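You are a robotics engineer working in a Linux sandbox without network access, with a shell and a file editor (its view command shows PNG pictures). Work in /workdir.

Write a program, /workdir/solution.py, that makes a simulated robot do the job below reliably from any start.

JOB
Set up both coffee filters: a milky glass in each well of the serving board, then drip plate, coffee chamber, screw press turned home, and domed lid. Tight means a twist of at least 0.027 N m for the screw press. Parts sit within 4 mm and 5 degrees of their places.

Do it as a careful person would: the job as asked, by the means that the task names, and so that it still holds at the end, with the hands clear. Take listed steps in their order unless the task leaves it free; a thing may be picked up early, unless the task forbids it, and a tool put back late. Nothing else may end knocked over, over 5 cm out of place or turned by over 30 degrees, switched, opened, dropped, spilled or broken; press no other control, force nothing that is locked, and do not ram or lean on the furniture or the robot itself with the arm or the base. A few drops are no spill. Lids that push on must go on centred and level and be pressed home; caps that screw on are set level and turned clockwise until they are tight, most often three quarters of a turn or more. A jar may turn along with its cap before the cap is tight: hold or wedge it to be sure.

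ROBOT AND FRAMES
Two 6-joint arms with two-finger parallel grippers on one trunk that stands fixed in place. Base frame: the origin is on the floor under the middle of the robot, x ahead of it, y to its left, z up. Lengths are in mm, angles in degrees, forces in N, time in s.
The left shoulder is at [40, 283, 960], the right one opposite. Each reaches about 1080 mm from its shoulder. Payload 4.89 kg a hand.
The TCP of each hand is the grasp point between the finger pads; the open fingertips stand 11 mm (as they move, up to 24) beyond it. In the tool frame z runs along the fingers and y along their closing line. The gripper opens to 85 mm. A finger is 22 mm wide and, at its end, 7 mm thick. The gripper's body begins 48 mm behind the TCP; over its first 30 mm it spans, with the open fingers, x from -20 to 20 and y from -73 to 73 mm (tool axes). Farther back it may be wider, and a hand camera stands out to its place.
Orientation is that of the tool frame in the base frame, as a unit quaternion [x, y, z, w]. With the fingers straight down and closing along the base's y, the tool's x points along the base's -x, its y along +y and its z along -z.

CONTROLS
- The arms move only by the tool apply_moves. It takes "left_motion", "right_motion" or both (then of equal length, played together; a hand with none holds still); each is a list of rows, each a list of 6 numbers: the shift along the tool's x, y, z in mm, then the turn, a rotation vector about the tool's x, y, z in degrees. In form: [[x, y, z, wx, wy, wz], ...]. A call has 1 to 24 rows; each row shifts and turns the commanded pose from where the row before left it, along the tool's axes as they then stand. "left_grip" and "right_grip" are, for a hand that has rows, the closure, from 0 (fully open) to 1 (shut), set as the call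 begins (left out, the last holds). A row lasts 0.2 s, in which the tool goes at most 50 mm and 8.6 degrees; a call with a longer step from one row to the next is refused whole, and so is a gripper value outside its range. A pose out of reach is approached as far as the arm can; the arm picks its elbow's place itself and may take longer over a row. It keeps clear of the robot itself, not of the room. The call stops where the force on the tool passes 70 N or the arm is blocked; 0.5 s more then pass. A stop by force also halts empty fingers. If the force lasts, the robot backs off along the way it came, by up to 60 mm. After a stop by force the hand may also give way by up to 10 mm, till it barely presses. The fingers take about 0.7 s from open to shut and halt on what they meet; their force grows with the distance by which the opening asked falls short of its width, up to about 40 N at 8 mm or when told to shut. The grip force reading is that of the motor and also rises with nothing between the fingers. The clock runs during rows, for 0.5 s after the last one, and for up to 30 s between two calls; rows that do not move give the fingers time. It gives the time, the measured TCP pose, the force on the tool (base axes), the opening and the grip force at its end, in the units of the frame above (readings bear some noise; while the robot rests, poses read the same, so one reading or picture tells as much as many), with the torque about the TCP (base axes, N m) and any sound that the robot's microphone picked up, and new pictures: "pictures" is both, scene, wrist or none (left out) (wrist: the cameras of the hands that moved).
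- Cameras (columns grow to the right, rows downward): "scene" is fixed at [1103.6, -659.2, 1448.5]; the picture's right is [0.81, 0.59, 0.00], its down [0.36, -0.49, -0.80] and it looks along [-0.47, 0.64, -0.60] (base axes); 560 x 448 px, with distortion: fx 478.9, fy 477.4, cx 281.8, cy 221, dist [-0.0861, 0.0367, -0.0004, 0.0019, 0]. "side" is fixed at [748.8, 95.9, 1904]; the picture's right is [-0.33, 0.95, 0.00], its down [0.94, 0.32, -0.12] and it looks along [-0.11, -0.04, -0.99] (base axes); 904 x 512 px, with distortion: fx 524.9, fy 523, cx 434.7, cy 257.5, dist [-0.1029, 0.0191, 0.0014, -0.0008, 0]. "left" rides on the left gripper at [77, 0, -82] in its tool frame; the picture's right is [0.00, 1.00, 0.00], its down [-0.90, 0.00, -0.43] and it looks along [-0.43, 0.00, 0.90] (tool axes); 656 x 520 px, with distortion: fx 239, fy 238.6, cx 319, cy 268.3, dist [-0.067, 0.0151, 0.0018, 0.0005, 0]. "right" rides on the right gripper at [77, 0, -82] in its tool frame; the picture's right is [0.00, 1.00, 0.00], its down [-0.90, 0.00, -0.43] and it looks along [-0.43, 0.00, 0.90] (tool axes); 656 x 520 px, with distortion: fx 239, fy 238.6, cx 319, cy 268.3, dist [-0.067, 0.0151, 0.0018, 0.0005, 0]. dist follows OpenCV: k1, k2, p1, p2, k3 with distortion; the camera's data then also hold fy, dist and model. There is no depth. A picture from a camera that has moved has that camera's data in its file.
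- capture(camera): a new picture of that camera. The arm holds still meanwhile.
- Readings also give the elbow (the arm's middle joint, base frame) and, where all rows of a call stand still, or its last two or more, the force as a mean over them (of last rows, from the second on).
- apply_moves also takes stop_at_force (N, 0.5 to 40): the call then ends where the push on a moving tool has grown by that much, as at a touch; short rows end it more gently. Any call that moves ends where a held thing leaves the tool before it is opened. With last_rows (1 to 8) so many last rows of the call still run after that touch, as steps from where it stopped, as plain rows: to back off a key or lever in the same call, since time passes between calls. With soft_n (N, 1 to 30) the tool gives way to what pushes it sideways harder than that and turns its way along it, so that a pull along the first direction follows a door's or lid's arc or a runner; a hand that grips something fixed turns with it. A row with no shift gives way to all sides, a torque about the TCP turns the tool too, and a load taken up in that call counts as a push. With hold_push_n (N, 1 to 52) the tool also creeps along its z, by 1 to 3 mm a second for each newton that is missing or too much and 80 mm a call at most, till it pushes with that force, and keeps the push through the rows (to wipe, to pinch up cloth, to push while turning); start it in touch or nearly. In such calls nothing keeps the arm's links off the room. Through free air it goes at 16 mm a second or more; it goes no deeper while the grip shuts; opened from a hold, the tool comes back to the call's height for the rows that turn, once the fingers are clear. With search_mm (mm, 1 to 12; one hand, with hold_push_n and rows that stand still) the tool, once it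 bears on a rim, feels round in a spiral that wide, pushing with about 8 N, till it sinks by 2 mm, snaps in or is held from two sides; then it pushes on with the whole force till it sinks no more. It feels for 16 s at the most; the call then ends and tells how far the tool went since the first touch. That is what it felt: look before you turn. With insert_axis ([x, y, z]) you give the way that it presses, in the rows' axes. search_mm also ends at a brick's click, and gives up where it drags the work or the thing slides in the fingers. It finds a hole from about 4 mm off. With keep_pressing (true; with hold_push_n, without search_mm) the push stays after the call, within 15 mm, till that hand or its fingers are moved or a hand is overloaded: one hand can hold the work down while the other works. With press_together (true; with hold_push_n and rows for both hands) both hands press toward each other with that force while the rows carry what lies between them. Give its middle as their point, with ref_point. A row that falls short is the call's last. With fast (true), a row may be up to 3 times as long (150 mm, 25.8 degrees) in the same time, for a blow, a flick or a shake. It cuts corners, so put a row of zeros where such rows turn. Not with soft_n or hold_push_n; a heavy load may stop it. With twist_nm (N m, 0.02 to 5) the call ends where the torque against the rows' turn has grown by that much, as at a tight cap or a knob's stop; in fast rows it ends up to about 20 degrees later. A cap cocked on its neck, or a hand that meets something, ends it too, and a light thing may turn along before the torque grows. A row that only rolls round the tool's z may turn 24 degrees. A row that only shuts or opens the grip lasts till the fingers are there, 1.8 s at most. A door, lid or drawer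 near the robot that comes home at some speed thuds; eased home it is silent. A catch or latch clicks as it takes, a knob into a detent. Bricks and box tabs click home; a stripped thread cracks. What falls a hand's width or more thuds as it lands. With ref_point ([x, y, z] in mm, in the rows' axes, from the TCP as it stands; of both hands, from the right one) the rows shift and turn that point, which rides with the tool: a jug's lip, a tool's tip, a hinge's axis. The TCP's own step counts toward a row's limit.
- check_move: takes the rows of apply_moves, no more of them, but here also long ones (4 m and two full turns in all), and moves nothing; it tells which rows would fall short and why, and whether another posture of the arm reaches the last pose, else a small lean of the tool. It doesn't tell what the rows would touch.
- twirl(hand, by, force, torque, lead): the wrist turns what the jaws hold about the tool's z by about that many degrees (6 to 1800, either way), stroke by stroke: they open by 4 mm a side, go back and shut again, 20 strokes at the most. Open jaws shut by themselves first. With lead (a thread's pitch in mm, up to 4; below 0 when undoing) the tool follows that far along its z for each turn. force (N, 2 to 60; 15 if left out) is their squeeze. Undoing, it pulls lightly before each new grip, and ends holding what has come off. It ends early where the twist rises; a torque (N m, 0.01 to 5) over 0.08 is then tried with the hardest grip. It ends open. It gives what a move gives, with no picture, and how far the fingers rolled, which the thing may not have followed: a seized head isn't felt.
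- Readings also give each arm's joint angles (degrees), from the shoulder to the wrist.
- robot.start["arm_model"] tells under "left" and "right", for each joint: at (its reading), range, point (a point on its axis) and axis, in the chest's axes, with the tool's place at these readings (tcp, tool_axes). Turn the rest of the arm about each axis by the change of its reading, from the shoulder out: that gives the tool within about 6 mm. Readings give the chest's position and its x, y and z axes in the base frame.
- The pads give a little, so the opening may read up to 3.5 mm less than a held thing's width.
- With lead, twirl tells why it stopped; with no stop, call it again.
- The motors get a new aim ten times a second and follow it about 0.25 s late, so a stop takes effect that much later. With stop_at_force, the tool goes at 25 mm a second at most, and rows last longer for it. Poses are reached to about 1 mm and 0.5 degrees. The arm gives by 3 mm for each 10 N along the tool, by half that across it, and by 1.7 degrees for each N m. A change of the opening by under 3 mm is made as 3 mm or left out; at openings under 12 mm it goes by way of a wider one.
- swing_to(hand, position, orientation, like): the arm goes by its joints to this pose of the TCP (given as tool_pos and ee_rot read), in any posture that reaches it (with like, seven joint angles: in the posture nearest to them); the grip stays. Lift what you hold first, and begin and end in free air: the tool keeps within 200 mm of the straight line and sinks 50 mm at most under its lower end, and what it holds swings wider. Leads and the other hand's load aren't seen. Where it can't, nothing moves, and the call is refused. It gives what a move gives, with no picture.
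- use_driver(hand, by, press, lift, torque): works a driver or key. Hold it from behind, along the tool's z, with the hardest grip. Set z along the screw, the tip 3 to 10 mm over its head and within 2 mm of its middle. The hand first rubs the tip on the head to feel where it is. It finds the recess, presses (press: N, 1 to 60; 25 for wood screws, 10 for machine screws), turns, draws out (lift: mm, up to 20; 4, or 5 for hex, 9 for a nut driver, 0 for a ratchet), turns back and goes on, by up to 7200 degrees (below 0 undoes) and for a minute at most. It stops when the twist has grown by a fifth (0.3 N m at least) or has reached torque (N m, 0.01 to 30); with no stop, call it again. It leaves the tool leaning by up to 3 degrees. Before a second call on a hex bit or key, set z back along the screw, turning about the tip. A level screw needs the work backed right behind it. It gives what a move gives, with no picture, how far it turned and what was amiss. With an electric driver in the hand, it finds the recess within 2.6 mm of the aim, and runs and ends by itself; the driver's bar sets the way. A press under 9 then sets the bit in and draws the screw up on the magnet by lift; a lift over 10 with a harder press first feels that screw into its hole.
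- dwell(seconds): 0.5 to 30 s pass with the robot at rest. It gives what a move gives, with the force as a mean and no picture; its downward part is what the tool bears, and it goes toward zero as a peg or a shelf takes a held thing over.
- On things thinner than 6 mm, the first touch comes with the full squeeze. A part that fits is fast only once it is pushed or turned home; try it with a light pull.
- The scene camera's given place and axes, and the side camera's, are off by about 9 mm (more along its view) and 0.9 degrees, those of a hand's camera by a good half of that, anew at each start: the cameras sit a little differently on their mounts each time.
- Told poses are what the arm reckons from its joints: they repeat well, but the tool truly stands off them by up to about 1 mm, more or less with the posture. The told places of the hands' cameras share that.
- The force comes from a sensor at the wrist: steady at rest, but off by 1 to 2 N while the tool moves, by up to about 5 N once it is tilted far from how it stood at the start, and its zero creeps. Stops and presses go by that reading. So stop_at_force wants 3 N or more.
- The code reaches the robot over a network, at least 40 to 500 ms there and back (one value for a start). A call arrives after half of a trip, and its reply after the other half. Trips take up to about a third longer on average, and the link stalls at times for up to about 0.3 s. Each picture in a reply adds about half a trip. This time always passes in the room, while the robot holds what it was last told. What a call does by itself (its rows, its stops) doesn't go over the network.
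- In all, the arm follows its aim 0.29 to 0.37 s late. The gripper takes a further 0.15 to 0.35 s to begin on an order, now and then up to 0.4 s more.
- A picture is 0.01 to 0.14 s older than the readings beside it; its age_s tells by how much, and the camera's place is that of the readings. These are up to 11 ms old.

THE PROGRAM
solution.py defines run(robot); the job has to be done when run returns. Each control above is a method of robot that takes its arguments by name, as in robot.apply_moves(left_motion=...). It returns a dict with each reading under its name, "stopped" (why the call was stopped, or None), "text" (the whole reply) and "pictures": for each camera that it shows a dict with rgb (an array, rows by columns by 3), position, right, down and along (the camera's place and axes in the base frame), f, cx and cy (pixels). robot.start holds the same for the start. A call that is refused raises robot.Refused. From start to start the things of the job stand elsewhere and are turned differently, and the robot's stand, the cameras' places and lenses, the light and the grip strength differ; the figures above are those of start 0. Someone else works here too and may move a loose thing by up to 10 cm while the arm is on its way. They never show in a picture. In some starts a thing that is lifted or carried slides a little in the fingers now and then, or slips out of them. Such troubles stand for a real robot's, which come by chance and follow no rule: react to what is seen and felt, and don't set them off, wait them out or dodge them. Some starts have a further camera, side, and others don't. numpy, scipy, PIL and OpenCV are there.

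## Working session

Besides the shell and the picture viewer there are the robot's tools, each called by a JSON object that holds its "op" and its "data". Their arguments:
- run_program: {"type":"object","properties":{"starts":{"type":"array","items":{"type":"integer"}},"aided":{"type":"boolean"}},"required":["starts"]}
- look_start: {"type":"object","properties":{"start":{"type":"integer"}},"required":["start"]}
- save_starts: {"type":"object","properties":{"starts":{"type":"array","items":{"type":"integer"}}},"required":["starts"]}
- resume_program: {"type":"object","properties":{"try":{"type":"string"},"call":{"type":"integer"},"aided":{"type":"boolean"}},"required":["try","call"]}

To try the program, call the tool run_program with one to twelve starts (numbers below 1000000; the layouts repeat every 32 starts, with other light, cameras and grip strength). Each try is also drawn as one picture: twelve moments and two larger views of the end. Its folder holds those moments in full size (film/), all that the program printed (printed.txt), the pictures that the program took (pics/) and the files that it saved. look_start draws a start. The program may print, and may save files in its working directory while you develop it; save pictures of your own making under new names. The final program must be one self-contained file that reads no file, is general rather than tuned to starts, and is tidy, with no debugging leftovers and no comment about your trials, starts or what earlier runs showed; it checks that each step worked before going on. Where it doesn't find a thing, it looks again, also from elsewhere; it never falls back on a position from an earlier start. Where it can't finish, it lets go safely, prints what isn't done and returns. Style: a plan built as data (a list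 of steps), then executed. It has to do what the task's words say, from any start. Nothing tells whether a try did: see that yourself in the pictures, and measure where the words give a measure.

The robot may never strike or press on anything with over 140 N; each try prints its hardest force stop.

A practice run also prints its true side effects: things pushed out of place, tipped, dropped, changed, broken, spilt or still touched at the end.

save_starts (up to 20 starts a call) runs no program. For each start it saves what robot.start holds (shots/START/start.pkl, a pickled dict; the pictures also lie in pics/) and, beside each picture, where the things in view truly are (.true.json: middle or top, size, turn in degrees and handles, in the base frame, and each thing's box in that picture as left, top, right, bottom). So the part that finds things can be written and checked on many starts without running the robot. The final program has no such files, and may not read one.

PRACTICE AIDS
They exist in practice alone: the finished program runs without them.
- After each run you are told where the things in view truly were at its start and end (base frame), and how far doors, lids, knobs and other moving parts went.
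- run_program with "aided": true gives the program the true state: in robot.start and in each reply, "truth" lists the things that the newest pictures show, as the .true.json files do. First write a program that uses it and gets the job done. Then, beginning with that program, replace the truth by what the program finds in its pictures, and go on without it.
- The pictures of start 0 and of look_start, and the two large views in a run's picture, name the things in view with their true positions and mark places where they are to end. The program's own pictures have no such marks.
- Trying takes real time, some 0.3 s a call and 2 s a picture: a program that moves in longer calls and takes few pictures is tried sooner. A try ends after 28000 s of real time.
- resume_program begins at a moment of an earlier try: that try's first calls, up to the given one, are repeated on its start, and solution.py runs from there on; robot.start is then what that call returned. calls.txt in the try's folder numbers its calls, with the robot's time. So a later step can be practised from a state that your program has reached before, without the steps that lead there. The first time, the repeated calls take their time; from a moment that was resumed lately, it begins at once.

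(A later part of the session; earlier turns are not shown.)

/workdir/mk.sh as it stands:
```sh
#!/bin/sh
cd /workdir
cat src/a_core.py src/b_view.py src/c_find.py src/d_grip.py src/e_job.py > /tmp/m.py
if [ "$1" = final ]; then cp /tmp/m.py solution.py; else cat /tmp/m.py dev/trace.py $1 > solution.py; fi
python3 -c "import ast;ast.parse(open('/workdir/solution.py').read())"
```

```bash
cd /workdir; cat src/d_grip.py
```

```text
# ---------------------------------------------------------------- choosing poses

TURNS = np.arange(-165.0, 166.0, 15.0)
HOPELESS = 1e4


@dataclass
class Grip:
    """How an arm is to take a part."""
    cost: float
    arm: Arm
    part: Part
    yaw: float
    lean: float

    def pose(self):
        return hand_at(self.part.upright_foot(), grip_offset(self.part.kind, self.lean), self.yaw, self.lean)


def pose_costs(arm, poses, lift, opening, obstacles, load=NO_LOAD):
    """What each of some poses costs in reach, also when lifted, and in room."""
    spare = np.minimum(arm.spare(poses), arm.spare(raised(poses, lift)))
    gap = arm.clearance(poses, opening, obstacles, load)
    return 0.8 * np.maximum(0, 25 - spare) + 2 * np.maximum(0, 20 - gap) + HOPELESS * ((spare < 3) | (gap < 2))


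def rated_poses(arm, foot, offset, lean, *conditions):
    """The hand's poses all round a part, and what each costs."""
    poses = hand_at(foot, offset, arm.heading(foot) + TURNS, lean)
    return poses, pose_costs(arm, poses, *conditions) + 0.03 * abs(TURNS)


def setting_poses(arm, kind, stack, offset, lean):
    seat = stack[GOES_ON[kind]].foot + kind.rise * UP
    return rated_poses(arm, seat, offset, lean, kind.lip + 30, release_opening(kind),
                       arm.world.obstacles(stack.values()))


def release_opening(kind):
    return min(FULL_OPENING, kind.width + (10 if kind is PRESS else 20))


def hover_height(world, part):
    """How far above its grip a hand stands clear of a part and of its neighbours."""
    return max(world.top + 110 - part.foot[2], part.kind.height + 25) - part.kind.floor


def best_grip(arms, part, stack):
    """The arm, yaw and lean that best take a part and set it on a stack."""
    kind, world, best = part.kind, arms[0].world, None
    obstacles = world.around(part)
    for lean in sorted(np.arange(-kind.max_lean, kind.max_lean + 1, 5.0), key=abs):
        if best and best.cost < abs(lean):
            break
        offset = grip_offset(kind, lean)
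        for arm in arms:
            picks, pick_costs = rated_poses(arm, part.upright_foot(), offset, lean, hover_height(world, part) - 10,
                                            kind.opening, obstacles)
            set_costs = setting_poses(arm, kind, stack, offset, lean)[1]
            costs = pick_costs + np.min(set_costs + 0.03 * abs(TURNS[:, None] - TURNS), axis=1)
            cost = costs.min() + abs(lean) + 0.5 * max(0, lean - 10)
            if best is None or cost < best.cost:
                best = Grip(cost, arm, part, picks[costs.argmin(), 3], lean)
    return best


def sighting_poses(arm, place, under, kind):
    """Poses near the one that sets a load, from which the camera sees past it to its seat; the best first."""
    shifts = np.vstack([ring(radius, kind.lip + 35, 12)[0] for radius in (45, 70, 95)])
    poses = arm.within_reach(arm.overhead(place + np.pad(shifts, ((0, 0), (0, 2))), kind.width), 5)
    centres, radii = arm.balls(poses, kind.width, arm.load)
    eyes = (poses[:, :3] + tool_axes(poses) @ arm.camera_place)[:, None]
    rays = under.foot + ring(under.kind.radius, under.kind.height, 16)[0] - eyes
    rays /= np.linalg.norm(rays, axis=-1, keepdims=True)
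    squares = np.sum((centres - eyes) ** 2, -1) - (radii + 3) ** 2
    hidden = np.einsum("nri,nbi->nrb", rays, centres - eyes) > np.sqrt(np.where(squares > 900, squares, np.inf))[:, None]
    hidden = hidden.any(-1) | (rays @ tool_axes(place) @ arm.camera_axes[:, 2] < 0.75)
    costs = 100 * hidden.mean(1) + 30 * rays[..., 2].mean(1) + 0.05 * np.linalg.norm((poses - place)[:, :3], axis=1)
    chosen = []
    for pose in poses[np.argsort(costs)]:
        if all(np.linalg.norm(pose - other) > 40 for other in chosen):
            chosen.append(pose)
    return chosen


def best_stroke(arms, stack):
    """The arm, the lean and the rising yaws between which a hand turns a press farthest in one stroke."""
    foot, choices = stack[CHAMBER].foot + PRESS.rise * UP, []
    for arm, lean in itertools.product(arms, (0, 5, 10, 15, 20)):
        widest = 90 if lean else 165
        poses = hand_at(foot, grip_offset(PRESS, lean), arm.heading(foot) + np.arange(-widest, widest + 1, 5), lean)
        room = arm.clearance(poses, release_opening(PRESS), arm.world.obstacles(stack.values()))
        runs, count = label((arm.spare(poses) > 4) & (room > 5))
        for run in range(1, count + 1):
            yaws = poses[runs == run, 3]
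            choices.append((np.ptp(yaws) - lean + 0.01 * arm.spare(poses).max(), arm, lean, yaws[0], yaws[-1]))
    merit, *stroke = max(choices, key=lambda choice: choice[0], default=[0])
    if merit < 20:
        raise Unfinished("no hand has the reach and the room to turn it")
    return stroke


# ---------------------------------------------------------------- standing a fallen part up

LEANS = np.arange(-55.0, 56.0, 5.0)
BODY_GRIPS = {  # the height of the grip, the width there, and the tilt from which the part rights itself
    GLASS: (65, 59, 10), PLATE: (15, 78, 25), CHAMBER: (38, 57, 15), PRESS: (40, 16, 20), LID: (5, 66, 35)}
TURNOVER_LIFT = 60


@dataclass
class Turnover:
    """How an arm is to take a fallen part, and how to let it down again."""
    cost: float
    arm: Arm
    take: np.ndarray
    put: np.ndarray
    load: np.ndarray


def body_opening(kind):
    return min(FULL_OPENING, BODY_GRIPS[kind][1] + 20)


def body_offset(kind, lean):
    """The TCP of a hand at yaw 0 that holds a part by its body, seen from the place of that grip."""
    return tool_axes(np.r_[0, 0, 0, 0, lean])[:, 2] * (10 - fingertip(BODY_GRIPS[kind][1]))


def body_load(kind, upright_lean):
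    return load_balls(kind, BODY_GRIPS[kind][0] * UP + body_offset(kind, upright_lean), upright_lean)


def body_takes(arm, part):
    """The poses that take a fallen part across its axis: the cost, the pose, and the part's tilt ahead of the hand."""
    kind, world, (height, width, _) = part.kind, arm.world, BODY_GRIPS[part.kind]
    ground = np.vstack([world.board(), [*part.foot[:2], 3000, world.top]])
    bearing, lifts = np.degrees(np.arctan2(part.up[1], part.up[0])), np.arange(0.0, 9.0, 2.0)
    for (yaw, pitch), lean in itertools.product(((bearing, part.tilt()), (bearing + 180, -part.tilt())), LEANS):
        pose = arm.unwound(hand_at(part.foot + height * part.up, body_offset(kind, lean), yaw, lean))
        poses = np.array([raised(pose, lift) for lift in lifts])
        low = np.minimum(*(arm.clearance(poses, opening, ground) for opening in (width, body_opening(kind)))) < 1.5
        costs = pose_costs(arm, poses, TURNOVER_LIFT, body_opening(kind), world.things([part])) + 3 * lifts + HOPELESS * low
        if costs.min() < HOPELESS and abs(lean + pitch) <= 115:
            yield costs.min() + 0.01 * lean ** 2, poses[costs.argmin()], pitch


def free_spots(world, part):
    """Roomy spots on the counter, among the places where the parts stood, not far from a part."""
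    places, obstacles = np.array(world.places), world.obstacles([part])
    grid = level_grid(places.min(0)[:2], places.max(0)[:2], world.top, 15).reshape(-1, 3)
    spots = np.vstack([places, np.r_[part.middle()[:2], world.top], grid[Delaunay(places[:, :2]).find_simplex(grid[:, :2]) >= 0]])
    room = np.min(np.linalg.norm(spots[:, None, :2] - obstacles[:, :2], axis=-1) - obstacles[:, 2], axis=1) - part.kind.radius
    chosen = []
    for number in np.argsort(0.08 * np.linalg.norm(spots - part.foot, axis=1) - np.minimum(room, 45)):
        if room[number] > 8 and all(np.linalg.norm(spots[number] - other) > 45 for other in chosen):
            chosen.append(spots[number])
    return chosen[:12]


def best_turnover(arms, part, shunned):
    """The best way to stand a fallen part on a free spot, or else to lay it there so that it can be stood up."""
    kind, world, (height, _, rights_itself) = part.kind, arms[0].world, BODY_GRIPS[part.kind]
    spots, obstacles, ways = free_spots(world, part), world.obstacles([part]), []
    body = np.vstack([surface(profile) for profile, _ in BODIES[kind]]) - height * UP

    @functools.cache
    def puts(arm, lean, pitch):
        above = max(21, -np.min(body @ [-np.sin(np.radians(pitch)), 0, np.cos(np.radians(pitch))]))
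        rated = [rated_poses(arm, spot + above * UP, body_offset(kind, lean), lean, TURNOVER_LIFT, body_opening(kind),
                             obstacles, body_load(kind, lean + pitch)) for spot in spots]
        return tuple(np.concatenate(column) for column in zip(*rated))

    for arm in arms if spots else ():
        for cost, take, pitch in body_takes(arm, part):
            cost += 150 * sum(np.linalg.norm(take - other) < 12 for other in shunned)
            upright_lean = take[4] + pitch
            options = [(*puts(arm, lean, 0), 0.01 * lean ** 2 + 15 * abs(upright_lean - lean) / rights_itself)
                       for lean in LEANS if abs(upright_lean - lean) <= rights_itself]
            next_lean = -np.sign(pitch) * min(55, abs(pitch) / 2)
            options.append((*puts(arm, take[4], pitch), 300 + puts(arm, next_lean, pitch)[1]))
            for poses, costs, extra in options:
                costs = cost + costs + extra + 0.05 * np.linalg.norm(poses - take, axis=1)
                ways.append(Turnover(costs.min(), arm, take, poses[costs.argmin()], body_load(kind, upright_lean)))
    best = min(ways, key=lambda way: way.cost, default=None)
    if best is None or best.cost >= HOPELESS:
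        raise Unfinished(f"the {kind.name} has fallen where no hand has the reach and the room to stand it up")
    return best


# ---------------------------------------------------------------- a part in the fingers

def righting_lean(up):
    """The lean at which a direction in the tool frame points up."""
    return np.degrees(np.arctan2(-up[0], -up[2]))


class Hold:
    """A part between the fingers. Its seat there is its foot in the tool frame and the lean that has it upright."""

    def __init__(self, grip, view):
        self.arm, self.part, self.kind = grip.arm, grip.part, grip.part.kind
        self.pads = np.array([0, 0, fingertip(self.kind.width) - self.kind.bite])
        place, axes = view.hand
        seat = np.r_[axes.T @ (self.part.foot - place) * [1, 0, 1], grip.lean]
        self.bias = np.zeros(4)
        if np.allclose(self.part.up, UP):
            foot, _, support = fit_part([view], CONTOURS[self.kind], self.part.foot, reaches=(5, 3, 2, 1.5, 1.5))
            if support > LEAST_SUPPORT and abs(axes[:, 1] @ (foot - place)) < 1.5:
                seat[:3] = axes.T @ (foot - place)
            self.bias = self.measure(view, seat, 1.0)[0] - seat
        else:
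            seat = self.measure(view, np.r_[seat[:3], righting_lean(axes.T @ self.part.up)], 2.0)[0]
        self.sit(seat)

    def sit(self, seat):
        self.seat = seat
        self.arm.load = load_balls(self.kind, self.offset, self.lean)

    @property
    def lean(self):
        return self.seat[3]

    @property
    def offset(self):
        return -tool_axes(np.r_[0, 0, 0, 0, self.lean]) @ self.seat[:3]

    def foot(self):
        place, axes = self.arm.aim
        return place + axes @ self.seat[:3]

    def measure(self, view, seat, play):
        """The seat that a view shows within some play of a guess, and how well it shows there."""
        place, axes = view.hand
        swing = np.r_[np.cross(np.radians(axes[:, 1]), axes @ (seat[:3] - self.pads)), axes[:, 1]]
        freedoms = play * np.array([np.r_[axes[:, 0], 0, 0, 0], np.r_[axes[:, 2], 0, 0, 0], swing])
        foot, frame, support = fit_part([view], CONTOURS[self.kind], place + axes @ seat[:3],
                                        axes @ tool_axes(np.r_[0, 0, 0, 0, seat[3]]).T, freedoms,
                                        (4, 3, 2, 1.5) if play > 1 else (2, 1.5))
        return np.r_[axes.T @ (foot - place), righting_lean(axes.T @ frame[:, 2])], support

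    def slid_seats(self):
        """Seats that the part may have slid or swung to between the pads."""
        for swing, aside, down in itertools.product((0, -8, 8, -16, 16), (0, -3, 3), (0, 3, 6, 10)):
            turn = Rotation.from_euler("y", -swing, degrees=True)
            yield np.r_[self.pads + turn.apply(self.seat[:3] - self.pads) + [aside, 0, down], self.lean + swing]

    def make_sure(self):
        if abs(self.arm.read("grip_width") - self.kind.width) > 5:
            raise Slipped(f"the {self.kind.name} has left the fingers")

    def support(self, view):
        """How well a view shows the part where it sat before."""
        self.make_sure()
        return self.measure(view, self.seat + self.bias, 0.1)[1]

    def follow(self, view):
        """Follows the part where it has slid."""
        before = self.support(view)
        if before < 0.65:
            fits = [self.measure(view, seat + self.bias, 2.0) for seat in self.slid_seats()]
            seat, support = max(fits, key=lambda fit: fit[1] - 0.005 * np.linalg.norm(fit[0] - self.bias - self.seat))
            if support > max(before + 0.25, LEAST_SUPPORT):
                self.sit(seat - self.bias)
```

```bash
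cd /workdir; cat src/b_view.py; cat src/c_find.py
```

```text
# ---------------------------------------------------------------- pictures

CAMERA_SLACK = np.array([5, 5, 5, 0.5, 0.5, 0.5])


class View:
    """A picture and its camera. The error is how the camera sits off its told place and axes."""

    def __init__(self, picture, error):
        self.rgb = np.asarray(picture["rgb"])
        self.told_place = np.array(picture["position"], float)
        self.told_axes = orthonormal(np.array([picture["right"], picture["down"], picture["along"]], float).T)
        self.focal = np.array([picture["f"], picture.get("fy", picture["f"])])
        self.centre = np.array([picture["cx"], picture["cy"]])
        self.distortion = np.array(picture.get("dist", np.zeros(5)), float)
        self.error = error
        self.smooth = cv2.GaussianBlur(self.rgb.astype(np.float32), (0, 0), 0.7)
        self.clear = np.pad(np.ones(np.subtract(self.rgb.shape[:2], 8), np.float32), 4)
        self.hand = None

    def frame(self, error=None):
        error = self.error if error is None else error
        turn = Rotation.from_rotvec(error[3:], degrees=True).as_matrix()
        return self.told_place + self.told_axes @ error[:3], self.told_axes @ turn

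    def distort(self, flat):
        k1, k2, p1, p2, k3 = self.distortion
        x, y = flat[..., 0], flat[..., 1]
        square = np.minimum(x * x + y * y, 4.0)
        radial = 1 + square * (k1 + square * (k2 + square * k3))
        return np.stack([x * radial + 2 * p1 * x * y + p2 * (square + 2 * x * x),
                         y * radial + p1 * (square + 2 * y * y) + 2 * p2 * x * y], -1)

    def project(self, points, error=None):
        place, axes = self.frame(error)
        local = (points - place) @ axes
        return self.distort(local[..., :2] / np.maximum(local[..., 2:], 1.0)) * self.focal + self.centre

    def rays(self, pixels):
        seen = flat = (np.asarray(pixels, float) - self.centre) / self.focal
        for _ in range(8):
            flat = flat + seen - self.distort(flat)
        rays = np.concatenate([flat, np.ones_like(flat[..., :1])], -1) @ self.frame()[1].T
        return rays / np.linalg.norm(rays, axis=-1, keepdims=True)

    def on_level(self, pixels, height):
        """Where the rays of pixels meet a level plane."""
        place, rays = self.frame()[0], self.rays(pixels)
        return place + rays * ((height - place[2]) / np.minimum(rays[..., 2], -1e-3))[..., None]

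    def cover(self, balls):
        """Marks what is hidden behind balls that ride on the hand."""
        place, axes = self.hand
        centres = place + balls[:, :3] @ axes.T - self.frame()[0]
        ahead = centres @ self.frame()[1][:, 2] > balls[:, 3] + 10
        rows, columns = self.clear.shape
        rays = self.rays(np.stack(np.meshgrid(np.arange(1.5, columns, 4), np.arange(1.5, rows, 4)), -1))
        for side in (ahead & (balls[:, 1] >= 0), ahead & (balls[:, 1] <= 0)):
            hidden = rays @ centres[side].T > np.sqrt(np.sum(centres[side] ** 2, 1) - (balls[side, 3] + 1.5) ** 2)
            hidden = cv2.morphologyEx(hidden.any(-1).astype(np.uint8), cv2.MORPH_CLOSE, np.ones((7, 7), np.uint8))
            self.clear *= cv2.resize(1 - hidden.astype(np.float32), (columns, rows))

    def edges(self, points, tangents, sense, reach):
        """Looks up to reach pixels across a predicted contour for its edge.

        The sense is 1 or -1 for a step that is brighter outside or inside, 0 for any step and 2 for a
        bright line. Returns the edge's pixels, the contour's normals and a weight for each.
        """
        pixels = self.project(points)
        along = self.project(points + 0.1 * tangents) - pixels
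        normals = along[:, ::-1] * [-1, 1] / (np.linalg.norm(along, axis=1, keepdims=True) + 1e-9)
        offsets = np.arange(-reach - 1, reach + 1.01, 0.125)
        profiles = sample(self.smooth, pixels[:, None] + offsets[:, None] * normals[:, None], cv2.INTER_CUBIC)
        if sense == 2:
            strength = np.mean(2 * profiles[:, 8:-8] - profiles[:, 16:] - profiles[:, :-16], -1)
        else:
            slope = profiles[:, 12:-4] - profiles[:, 4:-12]
            strength = sense * slope.mean(-1) if sense else np.sqrt(np.mean(slope ** 2, -1))
        offsets = offsets[8:-8]
        best = np.argmax(strength * (1 - 0.3 * (offsets / reach) ** 2), axis=1)
        peak = np.maximum(strength[np.arange(len(best)), best], 0)
        weights = peak ** 2 / (peak ** 2 + 36) * (abs(offsets[best]) < reach - 0.1) * self.shows(points)
        return pixels + offsets[best, None] * normals, normals, weights

    def shows(self, points):
        return sample(self.clear, self.project(points)[None])[0] > 0.9

    def cues(self):
        """Per pixel: the direction and clarity of edges, and how milky, dark or black it is."""
        across, down = (cv2.Sobel(self.smooth, cv2.CV_32F, *order, scale=1 / 8) for order in ((1, 0), (0, 1)))
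        tensor = np.stack([np.mean(a * b, -1) for a, b in ((across, across), (across, down), (down, down))], -1)
        tensor = cv2.GaussianBlur(tensor, (0, 0), 0.9)
        energy = tensor[..., 0] + tensor[..., 2]
        usual = np.median(self.smooth[self.clear > 0.9], axis=0)
        red, green, blue = np.moveaxis(np.log((self.smooth + 4) / (usual + 4)), -1, 0)
        creamy = ramp(green - blue, 0.11, 0.1) * ramp(-abs(red - green), -0.12, 0.1) * ramp(green, -0.5, 0.3)
        return {"ring": tensor / (energy + 3 * np.median(energy) + 1)[..., None],
                "milk": np.maximum(creamy, ramp(green, 0.25, 0.25)),
                "dark": ramp(-green, 0.4, 0.5), "black": ramp(-green, 0.9, 0.6)}


def ramp(value, middle, width):
    return np.clip(0.5 + (value - middle) / width, 0, 1)


def sample(image, pixels, interpolation=cv2.INTER_LINEAR):
    return cv2.remap(image, np.clip(pixels, -9, 9999).astype(np.float32), None, interpolation)


def ring(radius, height, count=48):
    """Points and tangents of a level circle, counter-clockwise."""
    angles = np.arange(count) * 2 * np.pi / count
    outward = np.stack([np.cos(angles), np.sin(angles), 0 * angles], -1)
    return radius * outward + height * UP, np.cross(UP, outward)


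# ---------------------------------------------------------------- finding the board

def board_corners(board):
    """The corners of a board given as x, y, the height of the counter and its turn; the upper four first."""
    along = np.array([np.cos(np.radians(board[3])), np.sin(np.radians(board[3])), 0])
    return np.array([board[:3] + a * BOARD_LENGTH / 2 * along + b * BOARD_WIDTH / 2 * np.cross(UP, along) + z * UP
                     for z in (BOARD_HEIGHT, 0) for a, b in ((1, 1), (-1, 1), (-1, -1), (1, -1))])


def wood_patches(view):
    """The outlines of the red-brown patches in a picture."""
    red, green, blue = np.moveaxis(np.log(cv2.GaussianBlur(view.rgb.astype(np.float32), (0, 0), 0.8) + 6), -1, 0)
    warm, yellow = red - green - np.median(red - green), green - blue - np.median(green - blue)
    wood = (warm > 0.17) & (warm < 0.9) & (yellow > -0.15) & (yellow < 0.45)
    wood = cv2.morphologyEx(wood.astype(np.uint8), cv2.MORPH_OPEN, np.ones((3, 3), np.uint8))
    outlines, _ = cv2.findContours(wood, cv2.RETR_EXTERNAL, cv2.CHAIN_APPROX_NONE)
    return [outline[:, 0].astype(float) for outline in outlines if cv2.contourArea(outline) > 250]


def overlap(outline, corners):
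    """How well an outline fills the hull of some pixels: intersection over union."""
    hulls = [cv2.convexHull(points.astype(np.float32)) for points in (outline, corners)]
    shared = cv2.intersectConvexConvex(*hulls)[0]
    areas = [cv2.contourArea(hull) for hull in hulls]
    return shared / (sum(areas) - shared + 1) * cv2.contourArea(outline.astype(np.float32)) / areas[0]


def board_guesses(views, shoulders):
    """Places where red-brown patches have the board's shape and size, the likeliest first."""
    patches = [wood_patches(view) for view in views]
    angles = np.radians(np.arange(0, 360, 15))
    sides = np.array([np.cos(angles), np.sin(angles)])

    def matches(board):
        for view, outlines in zip(views, patches):
            corners = view.project(board_corners(board))
            fits = [overlap(outline, corners) for outline in outlines]
            if fits and max(fits) > 0.3:
                yield max(fits), view, outlines[int(np.argmax(fits))]

    guesses = []
    for view, outlines in zip(views, patches):
        for outline in outlines:
            flat = view.on_level(outline, view.told_place[2] - 500)[:, :2]
            middle, size, turn = cv2.minAreaRect(flat.astype(np.float32))
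            if not 1.5 < max(size) / (min(size) + 1) < 3:
                continue
            scale = 1.04 * BOARD_LENGTH / max(size)
            board = np.r_[view.told_place + scale * np.r_[middle - view.told_place[:2], -500] - BOARD_HEIGHT * UP,
                          turn + 90 * (size[0] < size[1])]
            for _ in range(3):
                seen = [(v, np.max(o @ sides, axis=0) + 0.5) for _, v, o in matches(board)]
                if seen:
                    board = least_squares(lambda b: np.concatenate(
                        [np.max(v.project(board_corners(b)) @ sides, axis=0) - reach for v, reach in seen]),
                        board, loss="soft_l1", max_nfev=15).x
            guesses.append((sum(max(0, fit - 0.6) for fit, _, _ in matches(board)), board))
    guesses.sort(key=lambda guess: -guess[0])
    return [board for fit, board in guesses
            if fit > 0.1 and np.min(np.linalg.norm(shoulders - board[:3], axis=1)) < 1100]


def wells_of(board):
    along = np.array([np.cos(np.radians(board[3])), np.sin(np.radians(board[3])), 0])
    return np.array([board[:3] + side * WELL_SPACING / 2 * along for side in (-1, 1)])


def board_contour(board):
    """Points and tangents along the rims of the wells and the upper edges of the board."""
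    rim, tangents = ring(WELL.radius, BOARD_HEIGHT)
    contours = [(well + rim, tangents) for well in wells_of(board)]
    corners = board_corners(board)[:4]
    for start, end in zip(corners, np.roll(corners, -1, axis=0)):
        points = start + np.linspace(0.06, 0.94, 24)[:, None] * (end - start)
        contours.append((points, np.tile((end - start) / np.linalg.norm(end - start), (24, 1))))
    return tuple(np.vstack(part) for part in zip(*contours))


def fit_board(views, board, error=None):
    """Fits the board to its edges; given the views' shared camera error, fits that too, in place.

    Returns the board and the share of its visible contour that lies on an edge.
    """
    def misses(guess, found):
        points, trial = board_contour(guess[:4])[0], None if error is None else guess[4:]
        return np.concatenate([np.sum((view.project(points, trial) - pixels) * normals, 1) * weights
                               for view, (pixels, normals, weights) in zip(views, found)])

    def residuals(guess, found):
        return np.r_[misses(guess, found), 0.3 * guess[4:] / CAMERA_SLACK[:len(guess) - 4]]

    guess = np.r_[board, [] if error is None else error]
    for reach in (9, 7, 5, 3, 2, 1.5, 1.5):
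        found = [view.edges(*board_contour(guess[:4]), 0, reach) for view in views]
        guess = least_squares(residuals, guess, args=(found,), loss="cauchy", f_scale=reach / 5, max_nfev=12).x
        if error is not None:
            error[:] = guess[4:]
    weights = np.concatenate([weights for _, _, weights in found])
    visible = sum(view.shows(board_contour(guess[:4])[0]).sum() for view in views)
    return guess[:4], np.sum((abs(misses(guess, found)) < 0.6 * weights) & (weights > 0.3)) / max(visible, 50)


# ---------------------------------------------------------------- finding the parts

MARKS = {  # what shows of each kind: the sort of mark, its radius, its height and its weight
    WELL: (("ring", 28.5, 17, 3), ("ring", 28.5, 8, 1)),
    GLASS: (("ring", 29.2, 83.4, 2), ("ring", 24.6, 25.2, 1), ("milk", 20, 25.2, 2)),
    PLATE: (("ring", 38, 19, 1), ("ring", 33, 14, 1), ("ring", 30, 9, 1)),
    CHAMBER: (("ring", 28.8, 60, 1), ("black", 24, 60, 1)),
    PRESS: (("ring", 25, 2, 2), ("ring", 8.3, 45, 1), ("ring", 8.3, 34, 1), ("dark", 6, 39, 1)),
    LID: (("ring", 33.5, 6, 2), ("ring", 8.5, 35, 1), ("ring", 8.5, 26, 1), ("dark", 6, 30, 1)),
}

USUAL_LIKENESS = {GLASS: 0.75, PLATE: 0.75, CHAMBER: 0.88, PRESS: 0.6, LID: 0.6}
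LEAST_SUPPORT = 0.44
ON_LEVEL = np.diag([20.0, 20, 0, 0, 0, 0])[:2]
NEARLY_LEVEL = np.diag([20.0, 20, 2, 2, 2, 0])[:5]
ASKEW = np.diag([20.0, 20, 5, 8, 8, 0])[:5]
ANY_WAY = np.diag([20.0, 20, 10, 10, 10, 10])


def level_cue(view, grid, sort):
    """A cue at the points of a level grid, and which points are in view. Edges come as doubled angles."""
    pixels = view.project(grid).astype(np.float32)
    clear, cue = sample(view.clear, pixels), sample(view.cues[sort], pixels)
    if sort != "ring":
        return cue * clear, clear
    by_x, by_y = np.gradient(pixels, axis=(0, 1))
    form = lambda a, b: (cue[..., 0] * a[..., 0] * b[..., 0] + cue[..., 2] * a[..., 1] * b[..., 1]
                         + cue[..., 1] * (a[..., 0] * b[..., 1] + a[..., 1] * b[..., 0]))
    xx, xy, yy = form(by_x, by_x), form(by_x, by_y), form(by_y, by_y)
    return (xx - yy + 2j * xy) * (clear * (cue[..., 0] + cue[..., 2]) / (xx + yy + 1e-6)), clear


def pooled_cue(views, grid, sort):
    """A cue summed over the views, and the sum of their weights; steep views weigh more."""
    total, weight = np.zeros(grid.shape[:2], np.complex64), np.zeros(grid.shape[:2], np.float32)
    for view in views:
        away = view.frame()[0] - grid
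        steep = np.maximum(0, away[..., 2] / np.linalg.norm(away, axis=-1) - 0.35) / 0.65
        inside = np.nonzero(steep)
        if inside[0].size > 100:
            window = tuple(slice(max(0, index.min() - 1), index.max() + 2) for index in inside)
            cue, clear = level_cue(view, grid[window], sort)
            total[window] += steep[window] * cue
            weight[window] += steep[window] * clear
    return total, weight


def mark_map(cue, step, sort, radius):
    """How well a ring or a disc shows in a pooled cue, with its middle at each point of the grid."""
    total, weight = cue
    span = np.arange(-np.ceil(radius / step) - 2, np.ceil(radius / step) + 3) * step
    spots = span[:, None] + 1j * span
    kernel = np.exp(-((abs(spots) - radius) / step) ** 2) if sort == "ring" else 1.0 * (abs(spots) < radius)
    spread = lambda image, weights: cv2.filter2D(image, -1, weights / kernel.sum(), borderType=cv2.BORDER_CONSTANT)
    doubled = kernel * np.exp(2j * np.angle(spots) * (sort == "ring"))
    shown = spread(total.real.copy(), doubled.real) + spread(total.imag.copy(), doubled.imag)
    return shown / np.maximum(spread(weight, kernel), 0.3)


def peaks(scores, least, size):
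    return zip(*np.nonzero((scores > least) & (scores == maximum_filter(scores, size))))


def level_grid(low, high, height, step):
    x, y = np.meshgrid(*(np.arange(a, b, step) for a, b in zip(low, high)), indexing="ij")
    return np.stack([x, y, 0 * x + height], -1)


def dome(radius, shoulder, top):
    angles = np.radians(np.arange(0, 80, 5))
    return [(radius, 0), *zip(radius * np.cos(angles), shoulder + (top - shoulder) * np.sin(angles))]


CONTOURS = {  # the outlines of each kind: a profile of radii and heights, and the sense of its edge
    WELL: (([(28.5, 17)], 0),),
    GLASS: (([(29.3, 83.5)], 2), ([(24.6, 25.5)], -1)),
    PLATE: (([(37.3, 19)], 1), ([(33, 14)], -1)),
    CHAMBER: (([(28.3, 60)], 1),),
    PRESS: (([(25.1, 3)], 0), ([(8, 32), (8, 45.7)], 1)),
    LID: ((dome(32.8, 3, 24.7), 0), ([(8.3, 26), (8.2, 35.8)], 1)),
}


BODIES = {  # the outlines of each kind that show when it has fallen over
    GLASS: (([(29.3, 83.5)], 2), ([(23.7, 9), (24.6, 25.5)], -1), ([(26, 0), (30.5, 85)], 0)),
    PLATE: CONTOURS[PLATE],
    CHAMBER: (([(28.3, 60)], 0), ([(28, 0), (29.5, 60)], 0)),
    PRESS: (([(25, 0), (25, 3)], 0), CONTOURS[PRESS][1]),
    LID: CONTOURS[LID],
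}
PATCHES = {GLASS: ("milk", 18), PRESS: ("dark", 39), LID: ("dark", 31)}    # what shows at a height on the axis


def surface(profile):
    """Points all round a body with a profile of radii and heights."""
    radii, heights = np.array(profile, float).T
    return (radii[:, None, None] * ring(1.0, 0.0, 60)[0] + heights[:, None, None] * UP).reshape(-1, 3)


def silhouette(profile, eye):
    """Points and tangents of the outline of a round body, counter-clockwise as seen from a place in its own frame."""
    points = surface(profile)
    local = (points - eye) @ axes_along(eye - points.mean(0))
    flat = local[:, :2] / -local[:, 2:]
    hull = cv2.convexHull(flat.astype(np.float32) * 1000, returnPoints=False)[:, 0]
    hull = np.r_[hull, hull[0]]
    way = np.r_[0, np.cumsum(np.linalg.norm(np.diff(flat[hull], axis=0), axis=1))]
    count = 24 if points[:, 0].max() < 15 else 60
    along = lambda shares: np.stack([np.interp(shares / count * way[-1], way, column) for column in points[hull].T], -1)
    tangents = np.diff(along(np.arange(count + 1)), axis=0)
    return along(np.arange(count) + 0.5), tangents / np.linalg.norm(tangents, axis=1, keepdims=True)


def axes_along(up):
    """Axes, as columns, whose third lies along a direction."""
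    tilt, turn = np.arctan2(np.hypot(*up[:2]), up[2]), np.arctan2(up[1], up[0])
    return Rotation.from_rotvec([-tilt * np.sin(turn), tilt * np.cos(turn), 0]).as_matrix()


def fit_part(views, contours, foot, axes=np.eye(3), freedoms=ON_LEVEL, reaches=(3, 2, 1.5, 1.5)):
    """Fits a part to its edges. Each freedom is a shift and a turn about its foot, of a size that is to be expected.

    Returns its foot, its axes, and the share of its visible outlines that lies on an edge.
    """
    def moved(amounts):
        change = amounts @ freedoms
        return foot + change[:3], Rotation.from_rotvec(change[3:], degrees=True).as_matrix() @ axes

    def misses(amounts):
        place, frame = moved(amounts)
        return np.concatenate([np.sum((view.project(place + points @ frame.T) - pixels) * normals, 1) * weights
                               for view, points, pixels, normals, weights in found])

    guess, unit = np.zeros(len(freedoms)), np.eye(len(freedoms))
    for reach in reaches:
        found, visible, (place, frame) = [], 0, moved(guess)
        for view, (profile, sense) in itertools.product(views, contours):
            points, tangents = silhouette(profile, (view.frame()[0] - place) @ frame)
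            found.append((view, points, *view.edges(place + points @ frame.T, tangents @ frame.T, sense, reach)))
            visible += view.shows(place + points @ frame.T).sum()
        for _ in range(3):
            miss = misses(guess)
            trust = 1 / np.sqrt(1 + (miss / (reach / 4)) ** 2)
            slopes = np.stack([misses(guess + 0.01 * step) - miss for step in unit], 1) / 0.01
            guess = guess - np.linalg.lstsq(np.vstack([slopes * trust[:, None], unit]), np.r_[miss * trust, guess], None)[0]
    weights = np.concatenate([entry[-1] for entry in found])
    on_edge = (abs(misses(guess)) < 0.7 * weights) & (weights > 0.15)
    return *moved(guess), on_edge.sum() / max(visible, 25)


def likeness(views, grid, marks):
    """How much the pictures look as if a thing with these marks had its foot at each point of a grid."""
    step, total = grid[1, 0, 0] - grid[0, 0, 0], 0
    for sort, radius, height, weight in marks:
        shown = mark_map(pooled_cue(views, grid + height * UP, sort), step, sort, radius)
        total = total + weight * np.log(np.maximum(shown, 0.01))
    return np.exp(total / sum(mark[3] for mark in marks))


def find_parts(views, low, high, level):
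    """The parts that stand on a level within a rectangle, the clearest first."""
    grid, candidates, found = level_grid(low - 45, high + 45, level, 1.5), [], []
    for kind in KINDS:
        scores = likeness(views, grid, MARKS[kind]) / USUAL_LIKENESS[kind]
        candidates += [(scores[index], Part(kind, grid[index])) for index in peaks(scores, 0.56, 21)]
    for _, part in sorted(candidates, key=lambda entry: -entry[0]):
        inside = np.all((low < part.foot[:2]) & (part.foot[:2] < high))
        if inside and all(gap_between(part, other) > -12 for other in found):
            part.foot, _, support = fit_part(views, CONTOURS[part.kind], part.foot)
            if support > LEAST_SUPPORT:
                found.append(part)
    return found


def find_again(views, kind, foot, reach=8.0):
    """The foot of a part that is expected within reach of a place, or None if it does not show there."""
    grid = level_grid(foot[:2] - reach - 45, foot[:2] + reach + 45, foot[2], 1.0)
    scores = likeness(views, grid, [mark for mark in MARKS[kind] if mark[0] == "ring"])
    scores[np.linalg.norm(grid - foot, axis=-1) > reach] = 0
    foot, _, support = fit_part(views, CONTOURS[kind], grid[np.unravel_index(scores.argmax(), scores.shape)])
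    return foot if scores.max() > 0.38 and support > LEAST_SUPPORT else None


def find_askew(view, part):
    """The foot and the axis of a part that may stand askew near its place, or None if it does not show there."""
    fits = [fit_part([view], CONTOURS[part.kind], part.foot + shift, axes_along(part.up), ASKEW, (8, 5, 3, 2, 1.5))
            for shift in (0, *ring(6, 2, 6)[0])]
    foot, axes, support = max(fits, key=lambda fit: fit[2])
    return (foot, axes[:, 2]) if support > 0.65 else None


def resting_poses(kind, levels):
    """The axes of a part tilted every way, and the height of its foot when it rests so on one of some levels."""
    body = np.vstack([surface(profile) for profile, _ in BODIES[kind]])
    for tilt in np.radians(np.arange(0, kind.max_tilt, 11)):
        for turn in np.linspace(0, 2 * np.pi, int(30 * np.sin(tilt)) + 1, endpoint=False):
            axes = axes_along(np.array([np.sin(tilt) * np.cos(turn), np.sin(tilt) * np.sin(turn), np.cos(tilt)]))
            for level in levels:
                yield axes, level - np.min(body @ axes[2])


def fallen_scores(view, kind, poses, grid, margin):
    """How well each outline and patch of a part shows in each pose, with its middle at every other inner grid point."""
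    step, layers = grid[1, 0, 0] - grid[0, 0, 0], grid + np.arange(0, 125, 3.0)[:, None, None, None] * UP
    sort, patch_height = PATCHES.get(kind, ("dark", None))
    edges, patches = (np.array([level_cue(view, layer, name)[0] for layer in layers]) for name in ("ring", sort))
    edges = [maximum_filter(np.float32((edges * np.exp(-2j * np.pi * turn / 8)).real), (1, 3, 3)) for turn in range(8)]
    eye, centre = view.frame()[0], grid[len(grid) // 2, grid.shape[1] // 2]

    def sheet(volume, point):
        i, j, k = np.round((point - centre) / [step, step, 3]).astype(int)
        return volume[k, margin + i:i - margin:2, margin + j:j - margin:2]

    for axes, height in poses:
        foot = np.r_[centre[:2] - kind.height / 2 * axes[:2, 2], height]
        sheets = [0.1 + sheet(patches, foot + patch_height * axes[:, 2])] if patch_height else []
        for profile, _ in BODIES[kind]:
            points, tangents = (item[::2] @ axes.T for item in silhouette(profile, (eye - foot) @ axes))
            rays = foot + points - eye
            level = tangents - rays * tangents[:, 2:] / rays[:, 2:]
            turns = np.round(np.arctan2(level[:, 0], -level[:, 1]) / np.pi * 8).astype(int) % 8
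            sheets.append(sum(sheet(edges[turn], foot + point) for turn, point in zip(turns, points)) / len(points))
        yield sheets


def fit_any_way(views, part):
    """A part as it best fits some views, and how well it shows in them."""
    foot, axes, support = fit_part(views, BODIES[part.kind], part.foot, axes_along(part.up), ANY_WAY, (6, 4, 3, 2, 1.5))
    return Part(part.kind, foot, axes[:, 2]), support


def fallen_guesses(views, kind, middle, reach, levels):
    """Rough poses in which a part may lie or stand within reach of a place."""
    margin, poses = 30, list(resting_poses(kind, levels))
    grid = level_grid(middle[:2] - reach - 2 * margin, middle[:2] + reach + 2 * margin, min(levels), 2.0)
    scores = sum(np.array(list(fallen_scores(view, kind, poses, grid, margin)), np.float32) for view in views)
    scores = np.mean(np.log(np.maximum(scores / len(views), 0.01)), axis=1)
    best, middles = scores.max(0), grid[margin:-margin:2, margin:-margin:2, :2]
    for i, j in sorted(peaks(best, -9, 3), key=lambda index: -best[index]):
        for axes, height in (poses[number] for number in np.argsort(-scores[:, i, j])[:4]):
            yield Part(kind, np.r_[middles[i, j] - kind.height / 2 * axes[:2, 2], height], axes[:, 2])


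def find_fallen(views, guesses, others):
    """Up to two distinct poses, apart from some other parts, that the guesses lead to; the clearest first."""
    def apart(part, rest):
        return all(np.linalg.norm(part.middle() - other.middle()) > (35 if other.kind is part.kind else 15) for other in rest)

    fits = [fit_any_way(views, guess) for guess in itertools.islice((one for one in guesses if apart(one, others)), 50)]
    fits = [fit_any_way(views, part) for part, _ in sorted(fits, key=lambda fit: -fit[1])[:12]]
    found = []
    for part, support in sorted(fits, key=lambda fit: -fit[1]):
        if support > LEAST_SUPPORT and apart(part, others + found):
            found.append(part)
    return found[:2]


def press_height(view, chamber):
    """How high the foot of a press stands above that of its chamber: where its knob shows on the chamber's axis."""
    eye, knob = view.frame()[0], CONTOURS[PRESS][1:]
    fits = [fit_part([view], knob, chamber + height * UP) for height in np.arange(HOME_RISE, 50, 4.5)]
    seen = max(fits, key=lambda fit: fit[2])[0] + PRESS.hold * UP - eye
    share = seen[:2] @ (chamber - eye)[:2] / (seen[:2] @ seen[:2])
    return eye[2] + share * seen[2] - PRESS.hold - chamber[2]


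def gap_between(one, other):
    return np.linalg.norm((one.foot - other.foot)[:2]) - one.kind.radius - other.kind.radius


def find_rims(views, low, high, top, taken):
    """Level rims of any size, as rows of x, y, radius and top: the bowls, dishes and glasses on the counter."""
    step, radii, candidates, rims = 3.0, np.arange(27, 100, 3), [], []
    grid = level_grid(low, high, top, step)
    for height in range(15, 150, 5):
        total, weight = pooled_cue(views, grid + height * UP, "ring")
        maps = np.array([mark_map((total, weight + 0.3), step, "ring", radius) for radius in radii])
        candidates += [(maps[:, i, j].max(), *grid[i, j, :2], radii[maps[:, i, j].argmax()], top + height)
                       for i, j in peaks(maps.max(0), 0.3, 9)]
    for _, x, y, radius, height in sorted(candidates, reverse=True):
        if all(np.hypot(x - other[0], y - other[1]) > radius + other[2] - 15 for other in (*rims, *taken)):
            patch = level_grid(np.array([x, y]) - radius - 9, np.array([x, y]) + radius + 10, height, step)
            middle = slice(len(patch) // 2 - 1, len(patch) // 2 + 2)
            scores = [mark_map(pooled_cue([view], patch, "ring"), step, "ring", radius)[middle, middle].max() for view in views]
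            if sorted(scores)[-2] > 0.35:
                rims.append((x, y, radius + 2, height + 5))
    return np.reshape(rims, (-1, 4))
```

```bash
cd /workdir; cat dev/x_drop.py; cat dev/trace.py; cat dev/calls.py; ls runs
```

```text
def _drop(job,kind,mode):
    rng=np.random.default_rng(int(job.board[0]*1000)%9973+R.n)
    part=[p for p in job.world.loose if p.kind is kind][0]
    st=dict(job.world.stacks[0]); st.update({k:Part(k,st[WELL].foot) for k in KINDS})
    try: job.pick(part,st)
    except Unfinished as e: R.say('skip',e,loud=True); return
    hold=job.hold; arm=hold.arm
    if mode=='edge':
        c=board_corners(job.board)[:4]; best=None
        for _ in range(30):
            i=rng.integers(4); t=c[i]+rng.random()*(c[(i+1)%4]-c[i]); t=t+(t-job.board[:3])/np.linalg.norm(t-job.board[:3])*rng.uniform(0,8)*[1,1,0]
            d=min([np.linalg.norm(t[:2]-o[:2]) for o in job.dropped]+[120])-0.1*np.linalg.norm(t-part.foot)
            if best is None or d>best[0]: best=d,t
        goal=hand_at(best[1]+rng.uniform(15,50)*UP,hold.offset,arm.heading(best[1]),hold.lean)
        arm.travel(arm.within_reach(goal),rise=30)
    else:
        p=raised(arm.pose,60); arm.glide([p],20)
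        p[3]=arm.heading(p)+rng.uniform(-70,70); p[4]=hold.lean+55; arm.glide([arm.within_reach(p)],20)
        p[2]-=arm.pose[2]-job.world.top-max(hold.offset[2],60)-5; arm.glide([arm.within_reach(p)],10)
    at=np.r_[hold.foot()[:2],job.world.top]
    job.hold=None; arm.load=NO_LOAD; arm.grip(85); arm.glide([arm.within_reach(raised(arm.pose,70))],20)
    job.dropped.append(at); job.world.clutter=np.vstack([job.world.clutter,[*at[:2],60,at[2]+90]])
    for spot in at+ring(70,0,4)[0]: arm.look_at(np.r_[max(spot[0],arm.base[0]+240),spot[1:]],0,10,300)
    t=min([t for t in R.truth if t['name']==kind.name] or [dict(centre=at,tilt=None)],key=lambda t:np.linalg.norm(t['centre']-at))
    R.say('dropped',kind.name,mode,at,t['centre'],t['tilt'],loud=True)
Job.dropped=[]
_mp=_make_plan
_make_plan=lambda:_mp()[:3]+[Step('drop %s %s'%(k.name,m),_drop,(k,m)) for k,m in((PRESS,'edge'),(CHAMBER,'edge'),(PLATE,'edge'),(LID,'edge'),(CHAMBER,'lay'),(PRESS,'lay'),(GLASS,'lay'))]


# ======== development tracing
import pickle, sys, time as _time, traceback
class Rec:
    def __init__(s,robot):
        s.r=robot; s.start=robot.start; s.Refused=robot.Refused; s.log=[]; s.n=0; s.truth=robot.start.get('truth') or []; s.last=robot.start; s.lines=[]; s.step=''
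        s.log.append(dict(n=0,name='start',tag='',reply={k:v for k,v in robot.start.items() if k!='pictures'},pics=list(robot.start['pictures'])))
    def say(s,*a,loud=False):
        l='%3d %5.0fs '%(s.n,s.last.get('t',0))+' '.join(str(np.round(x,1)) if isinstance(x,np.ndarray) else '%.2f'%x if isinstance(x,float) else str(x) for x in a); s.lines.append(l)
        if loud: print(l[:200])
    def __getattr__(s,name):
        def f(**k):
            fr=sys._getframe(); names=[]
            while fr: names.append(fr.f_code.co_name); fr=fr.f_back
            tag='/'.join(n for n in names[::-1] if n in vars(Job) or n in('look_from','look_at','grip'))
            try: r=getattr(s.r,name)(**k)
            except s.Refused as e: s.say('REFUSED',tag,e,k,loud=True); raise
            s.n+=1
            if 't' in r: s.last=r
            if r.get('pictures'): s.truth=r.get('truth') or []
            s.log.append(dict(n=s.n,name=name,tag=tag,step=s.step,args=k,reply={a:b for a,b in r.items() if a!='pictures'},pics=list(r.get('pictures') or {})))
            extra=[l for l in r['text'].split('\n') if not l.startswith(('t:','left','right','chest','taken','stopped in row'))]
            st=r.get('stopped'); usual=st and ('as much as was asked' in st or 'amount asked' in st)
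            if extra or (st and not (usual and ('lower' in tag or 'turn_until' in tag))): s.say('!!',tag,st,extra,loud=True)
            if 'turn_until' in tag and 'twist_nm' in k:
                sd='left' if 'left_motion' in k else 'right'; s.say('    stroke',r[sd+'_tool_pos'],r[sd+'_contact_force'],r[sd+'_joint angles'][6],bool(st))
            return r
        return f
    def near(s,name,foot,h):
        T=[t for t in s.truth if t['name']==name]
        if not T: return None,None
        t=min(T,key=lambda t:np.linalg.norm(np.array(t['centre'])-foot-[0,0,h/2])); return np.array(t['centre'])-[0,0,h/2],t['tilt']
R=None
def _wrap(owner,name,after):
    f=getattr(owner,name) if owner else globals()[name]
    def g(*a,**k):
        r=f(*a,**k); after(r,*a,**k); return r
    if owner: setattr(owner,name,g)
    else: globals()[name]=g
def _cmp(kind,foot):
    t,tilt=R.near(kind.name,foot,kind.height); return ('',) if t is None else ('err',foot-t,'tilt',tilt)
_wrap(None,'fit_board',lambda r,v,b,e=None:R.say('board',r[0],r[1],'' if e is None else np.array(e)))
_wrap(None,'find_again',lambda r,v,k,f,reach=0:R.say('   again',k.name,None,f,*_cmp(k,f),loud=True) if r is None else R.say('   again',k.name,r,'moved',(r-f)[:2],*_cmp(k,r)))
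_wrap(None,'find_askew',lambda r,v,p:R.say('   askew',p.kind.name,*((r[0],r[1]*57.3,*_cmp(p.kind,r[0])) if r else (None,)),loud=True))
_wrap(None,'press_height',lambda r,v,c:R.say('   press height',float(r),*_cmp(PRESS,c+r*UP)))
_wrap(None,'best_stroke',lambda r,*a:R.say('   stroke',r[0].side,*r[1:]))
_wrap(Job,'take_stock',lambda r,j:[R.say('   part',p.kind.name,p.foot) for p in j.world.loose]+[R.say('   clutter',c) for c in j.world.clutter])
_wrap(Job,'reach_for',lambda r,j,g,wary:R.say('  reach',r,g.arm.side,'cost',float(g.cost),g.pose(),loud=not r))
_wrap(Job,'search',lambda r,j,p:R.say('  searched',p.kind.name,p.middle(),float(p.tilt()),*_cmp(p.kind,p.middle()-p.kind.height/2*UP),loud=True))
_wrap(None,'fit_any_way',lambda r,v,p:len(v)==2 and R.say('  confirm',p.kind.name,float(r[1]),r[0].middle(),float(r[0].tilt()),loud=r[1]<0.6))
_wrap(None,'best_turnover',lambda r,a,p,s:R.say('  turnover',r.arm.side,float(r.cost),r.take,r.put,loud=True))
_wrap(Job,'lower',lambda r,j,seat,yaw,wary:R.say('  lowered',r,j.hold.foot()-seat,'seat',seat,'yaw',float(yaw),loud=not r))
_wrap(Job,'sits_well',lambda r,j,st,k,v,l:R.say('  sits',k.name,r,'off',(st[k].foot-st[GOES_ON[k]].foot)[:2],'tilt',float(np.degrees(np.arccos(fit_part([v],CONTOURS[k],st[k].foot,freedoms=NEARLY_LEVEL)[1][2,2]))),'true',*R.near(k.name,st[k].foot,k.height),loud=not r))
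_notice=Job.notice
def _n(j,views,middle,reach):
    old={p:p.foot for p in j.world.loose}; seen=_notice(j,views,middle,reach)
    for p in seen:
        if np.linalg.norm(p.foot-old[p])>4: R.say('  MOVED',p.kind.name,old[p],p.foot,*_cmp(p.kind,p.foot),loud=True)
    return seen
Job.notice=_n
def _true_seat(h,view):
    place,axes=view.hand; t,tilt=R.near(h.kind.name,place+axes@h.seat[:3],h.kind.height)
    return ('',) if t is None else ('true',axes.T@(t-place)-h.first_seat[:3],tilt)
def _h0(r,h,g,v):
    h.first_seat=h.seat; ts=_true_seat(h,v); h.true0=ts[1] if len(ts)>1 else np.zeros(3); R.say('   hold',h.seat,'bias',h.bias,*ts)
_wrap(Hold,'__init__',_h0)
def _sup(r,h,v):
    ts=_true_seat(h,v)
    if len(ts)>1: ts=('true',ts[1]-h.true0,ts[2])
    R.say('   support',h.kind.name,float(r),*ts,loud=r<0.5 or (len(ts)>1 and (np.linalg.norm(ts[1])>2.8 or ts[2]>2)))
_wrap(Hold,'support',_sup)
_follow=Hold.follow
def _f(h,v):
    old=h.seat; _follow(h,v)
    if h.seat is not old: R.say('   SLID',h.seat-h.first_seat,float(h.measure(v,h.seat+h.bias,0.1)[1]),loud=True)
Hold.follow=_f
_make_plan=make_plan
def make_plan():
    def traced(s):
        def act(job,*a):
            R.step=s.title; R.say('==',s.title); t=_time.process_time(); s.action(job,*a); R.say('   cpu',_time.process_time()-t)
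        return Step(s.title,act,s.arguments)
    return [traced(s) for s in _make_plan()]
_run=run
def run(robot):
    global R
    R=Rec(robot); np.set_printoptions(suppress=True,linewidth=200)
    try: _run(R)
    except Exception: R.say(traceback.format_exc()); raise
    finally:
        import resource; R.say('max rss MB',resource.getrusage(0).ru_maxrss//1024,'cpu',_time.process_time())
        pickle.dump(R.log,open('log.pkl','wb')); open('trace.txt','w').write('\n'.join(R.lines)+'\n')
import pickle,numpy as np,sys
np.set_printoptions(suppress=True,precision=1,linewidth=200)
from scipy.spatial.transform import Rotation as Ro
run,a,b=sys.argv[1],int(sys.argv[2]),int(sys.argv[3]); name=sys.argv[4] if len(sys.argv)>4 else ''
L=pickle.load(open(f'/workdir/runs/{run}/log.pkl','rb'))
for e in L:
    r=e['reply']
    if a<=e['n']<=b and 'left_tool_pos' in r and e['n']:
        sd='left' if 'left_motion' in e['args'] or e['args'].get('hand')=='left' else 'right'
        A=Ro.from_quat(r[sd+'_ee_rot']).as_matrix()
        yaw=np.degrees(np.arctan2(-A[0,1],A[1,1])); lean=np.degrees(np.arctan2(-A[2,0],-A[2,2]))
        T=[([int(x) for x in t['centre']],t['tilt']) for t in (r.get('truth') or []) if name and name in t['name']]
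        print(e['n'],'%.0fs'%r['t'],e['tag'][-26:],sd[0],len(e['args'].get(sd+'_motion',[])),r[sd+'_tool_pos'],'%.0f %.0f'%(yaw,lean),'w',r[sd+'_grip_width'],r[sd+'_grip_force'],r[sd+'_contact_force'],'STOP' if r['stopped'] else '',T if e['pics'] else '')
002_start1
003_start0
004_start0
005_start0
006_start0
007_start0
008_start0
009_start2
010_start0
011_start0
012_start0
013_start0
014_start1
014_start8
014_start9
015_start0
015_start1
016_start10
016_start2
016_start3
016_start5
016_start6
016_start7
017_start7
018_start7
019_start11
019_start12
019_start4
019_start5
019_start8
019_start9
020_start13
020_start14
020_start15
020_start32
020_start33
020_start34
021_start0
021_start1
021_start2
021_start3
022_start4
022_start5
022_start6
```

```bash
cd /workdir; ./mk.sh
```

```text
(no output)
```

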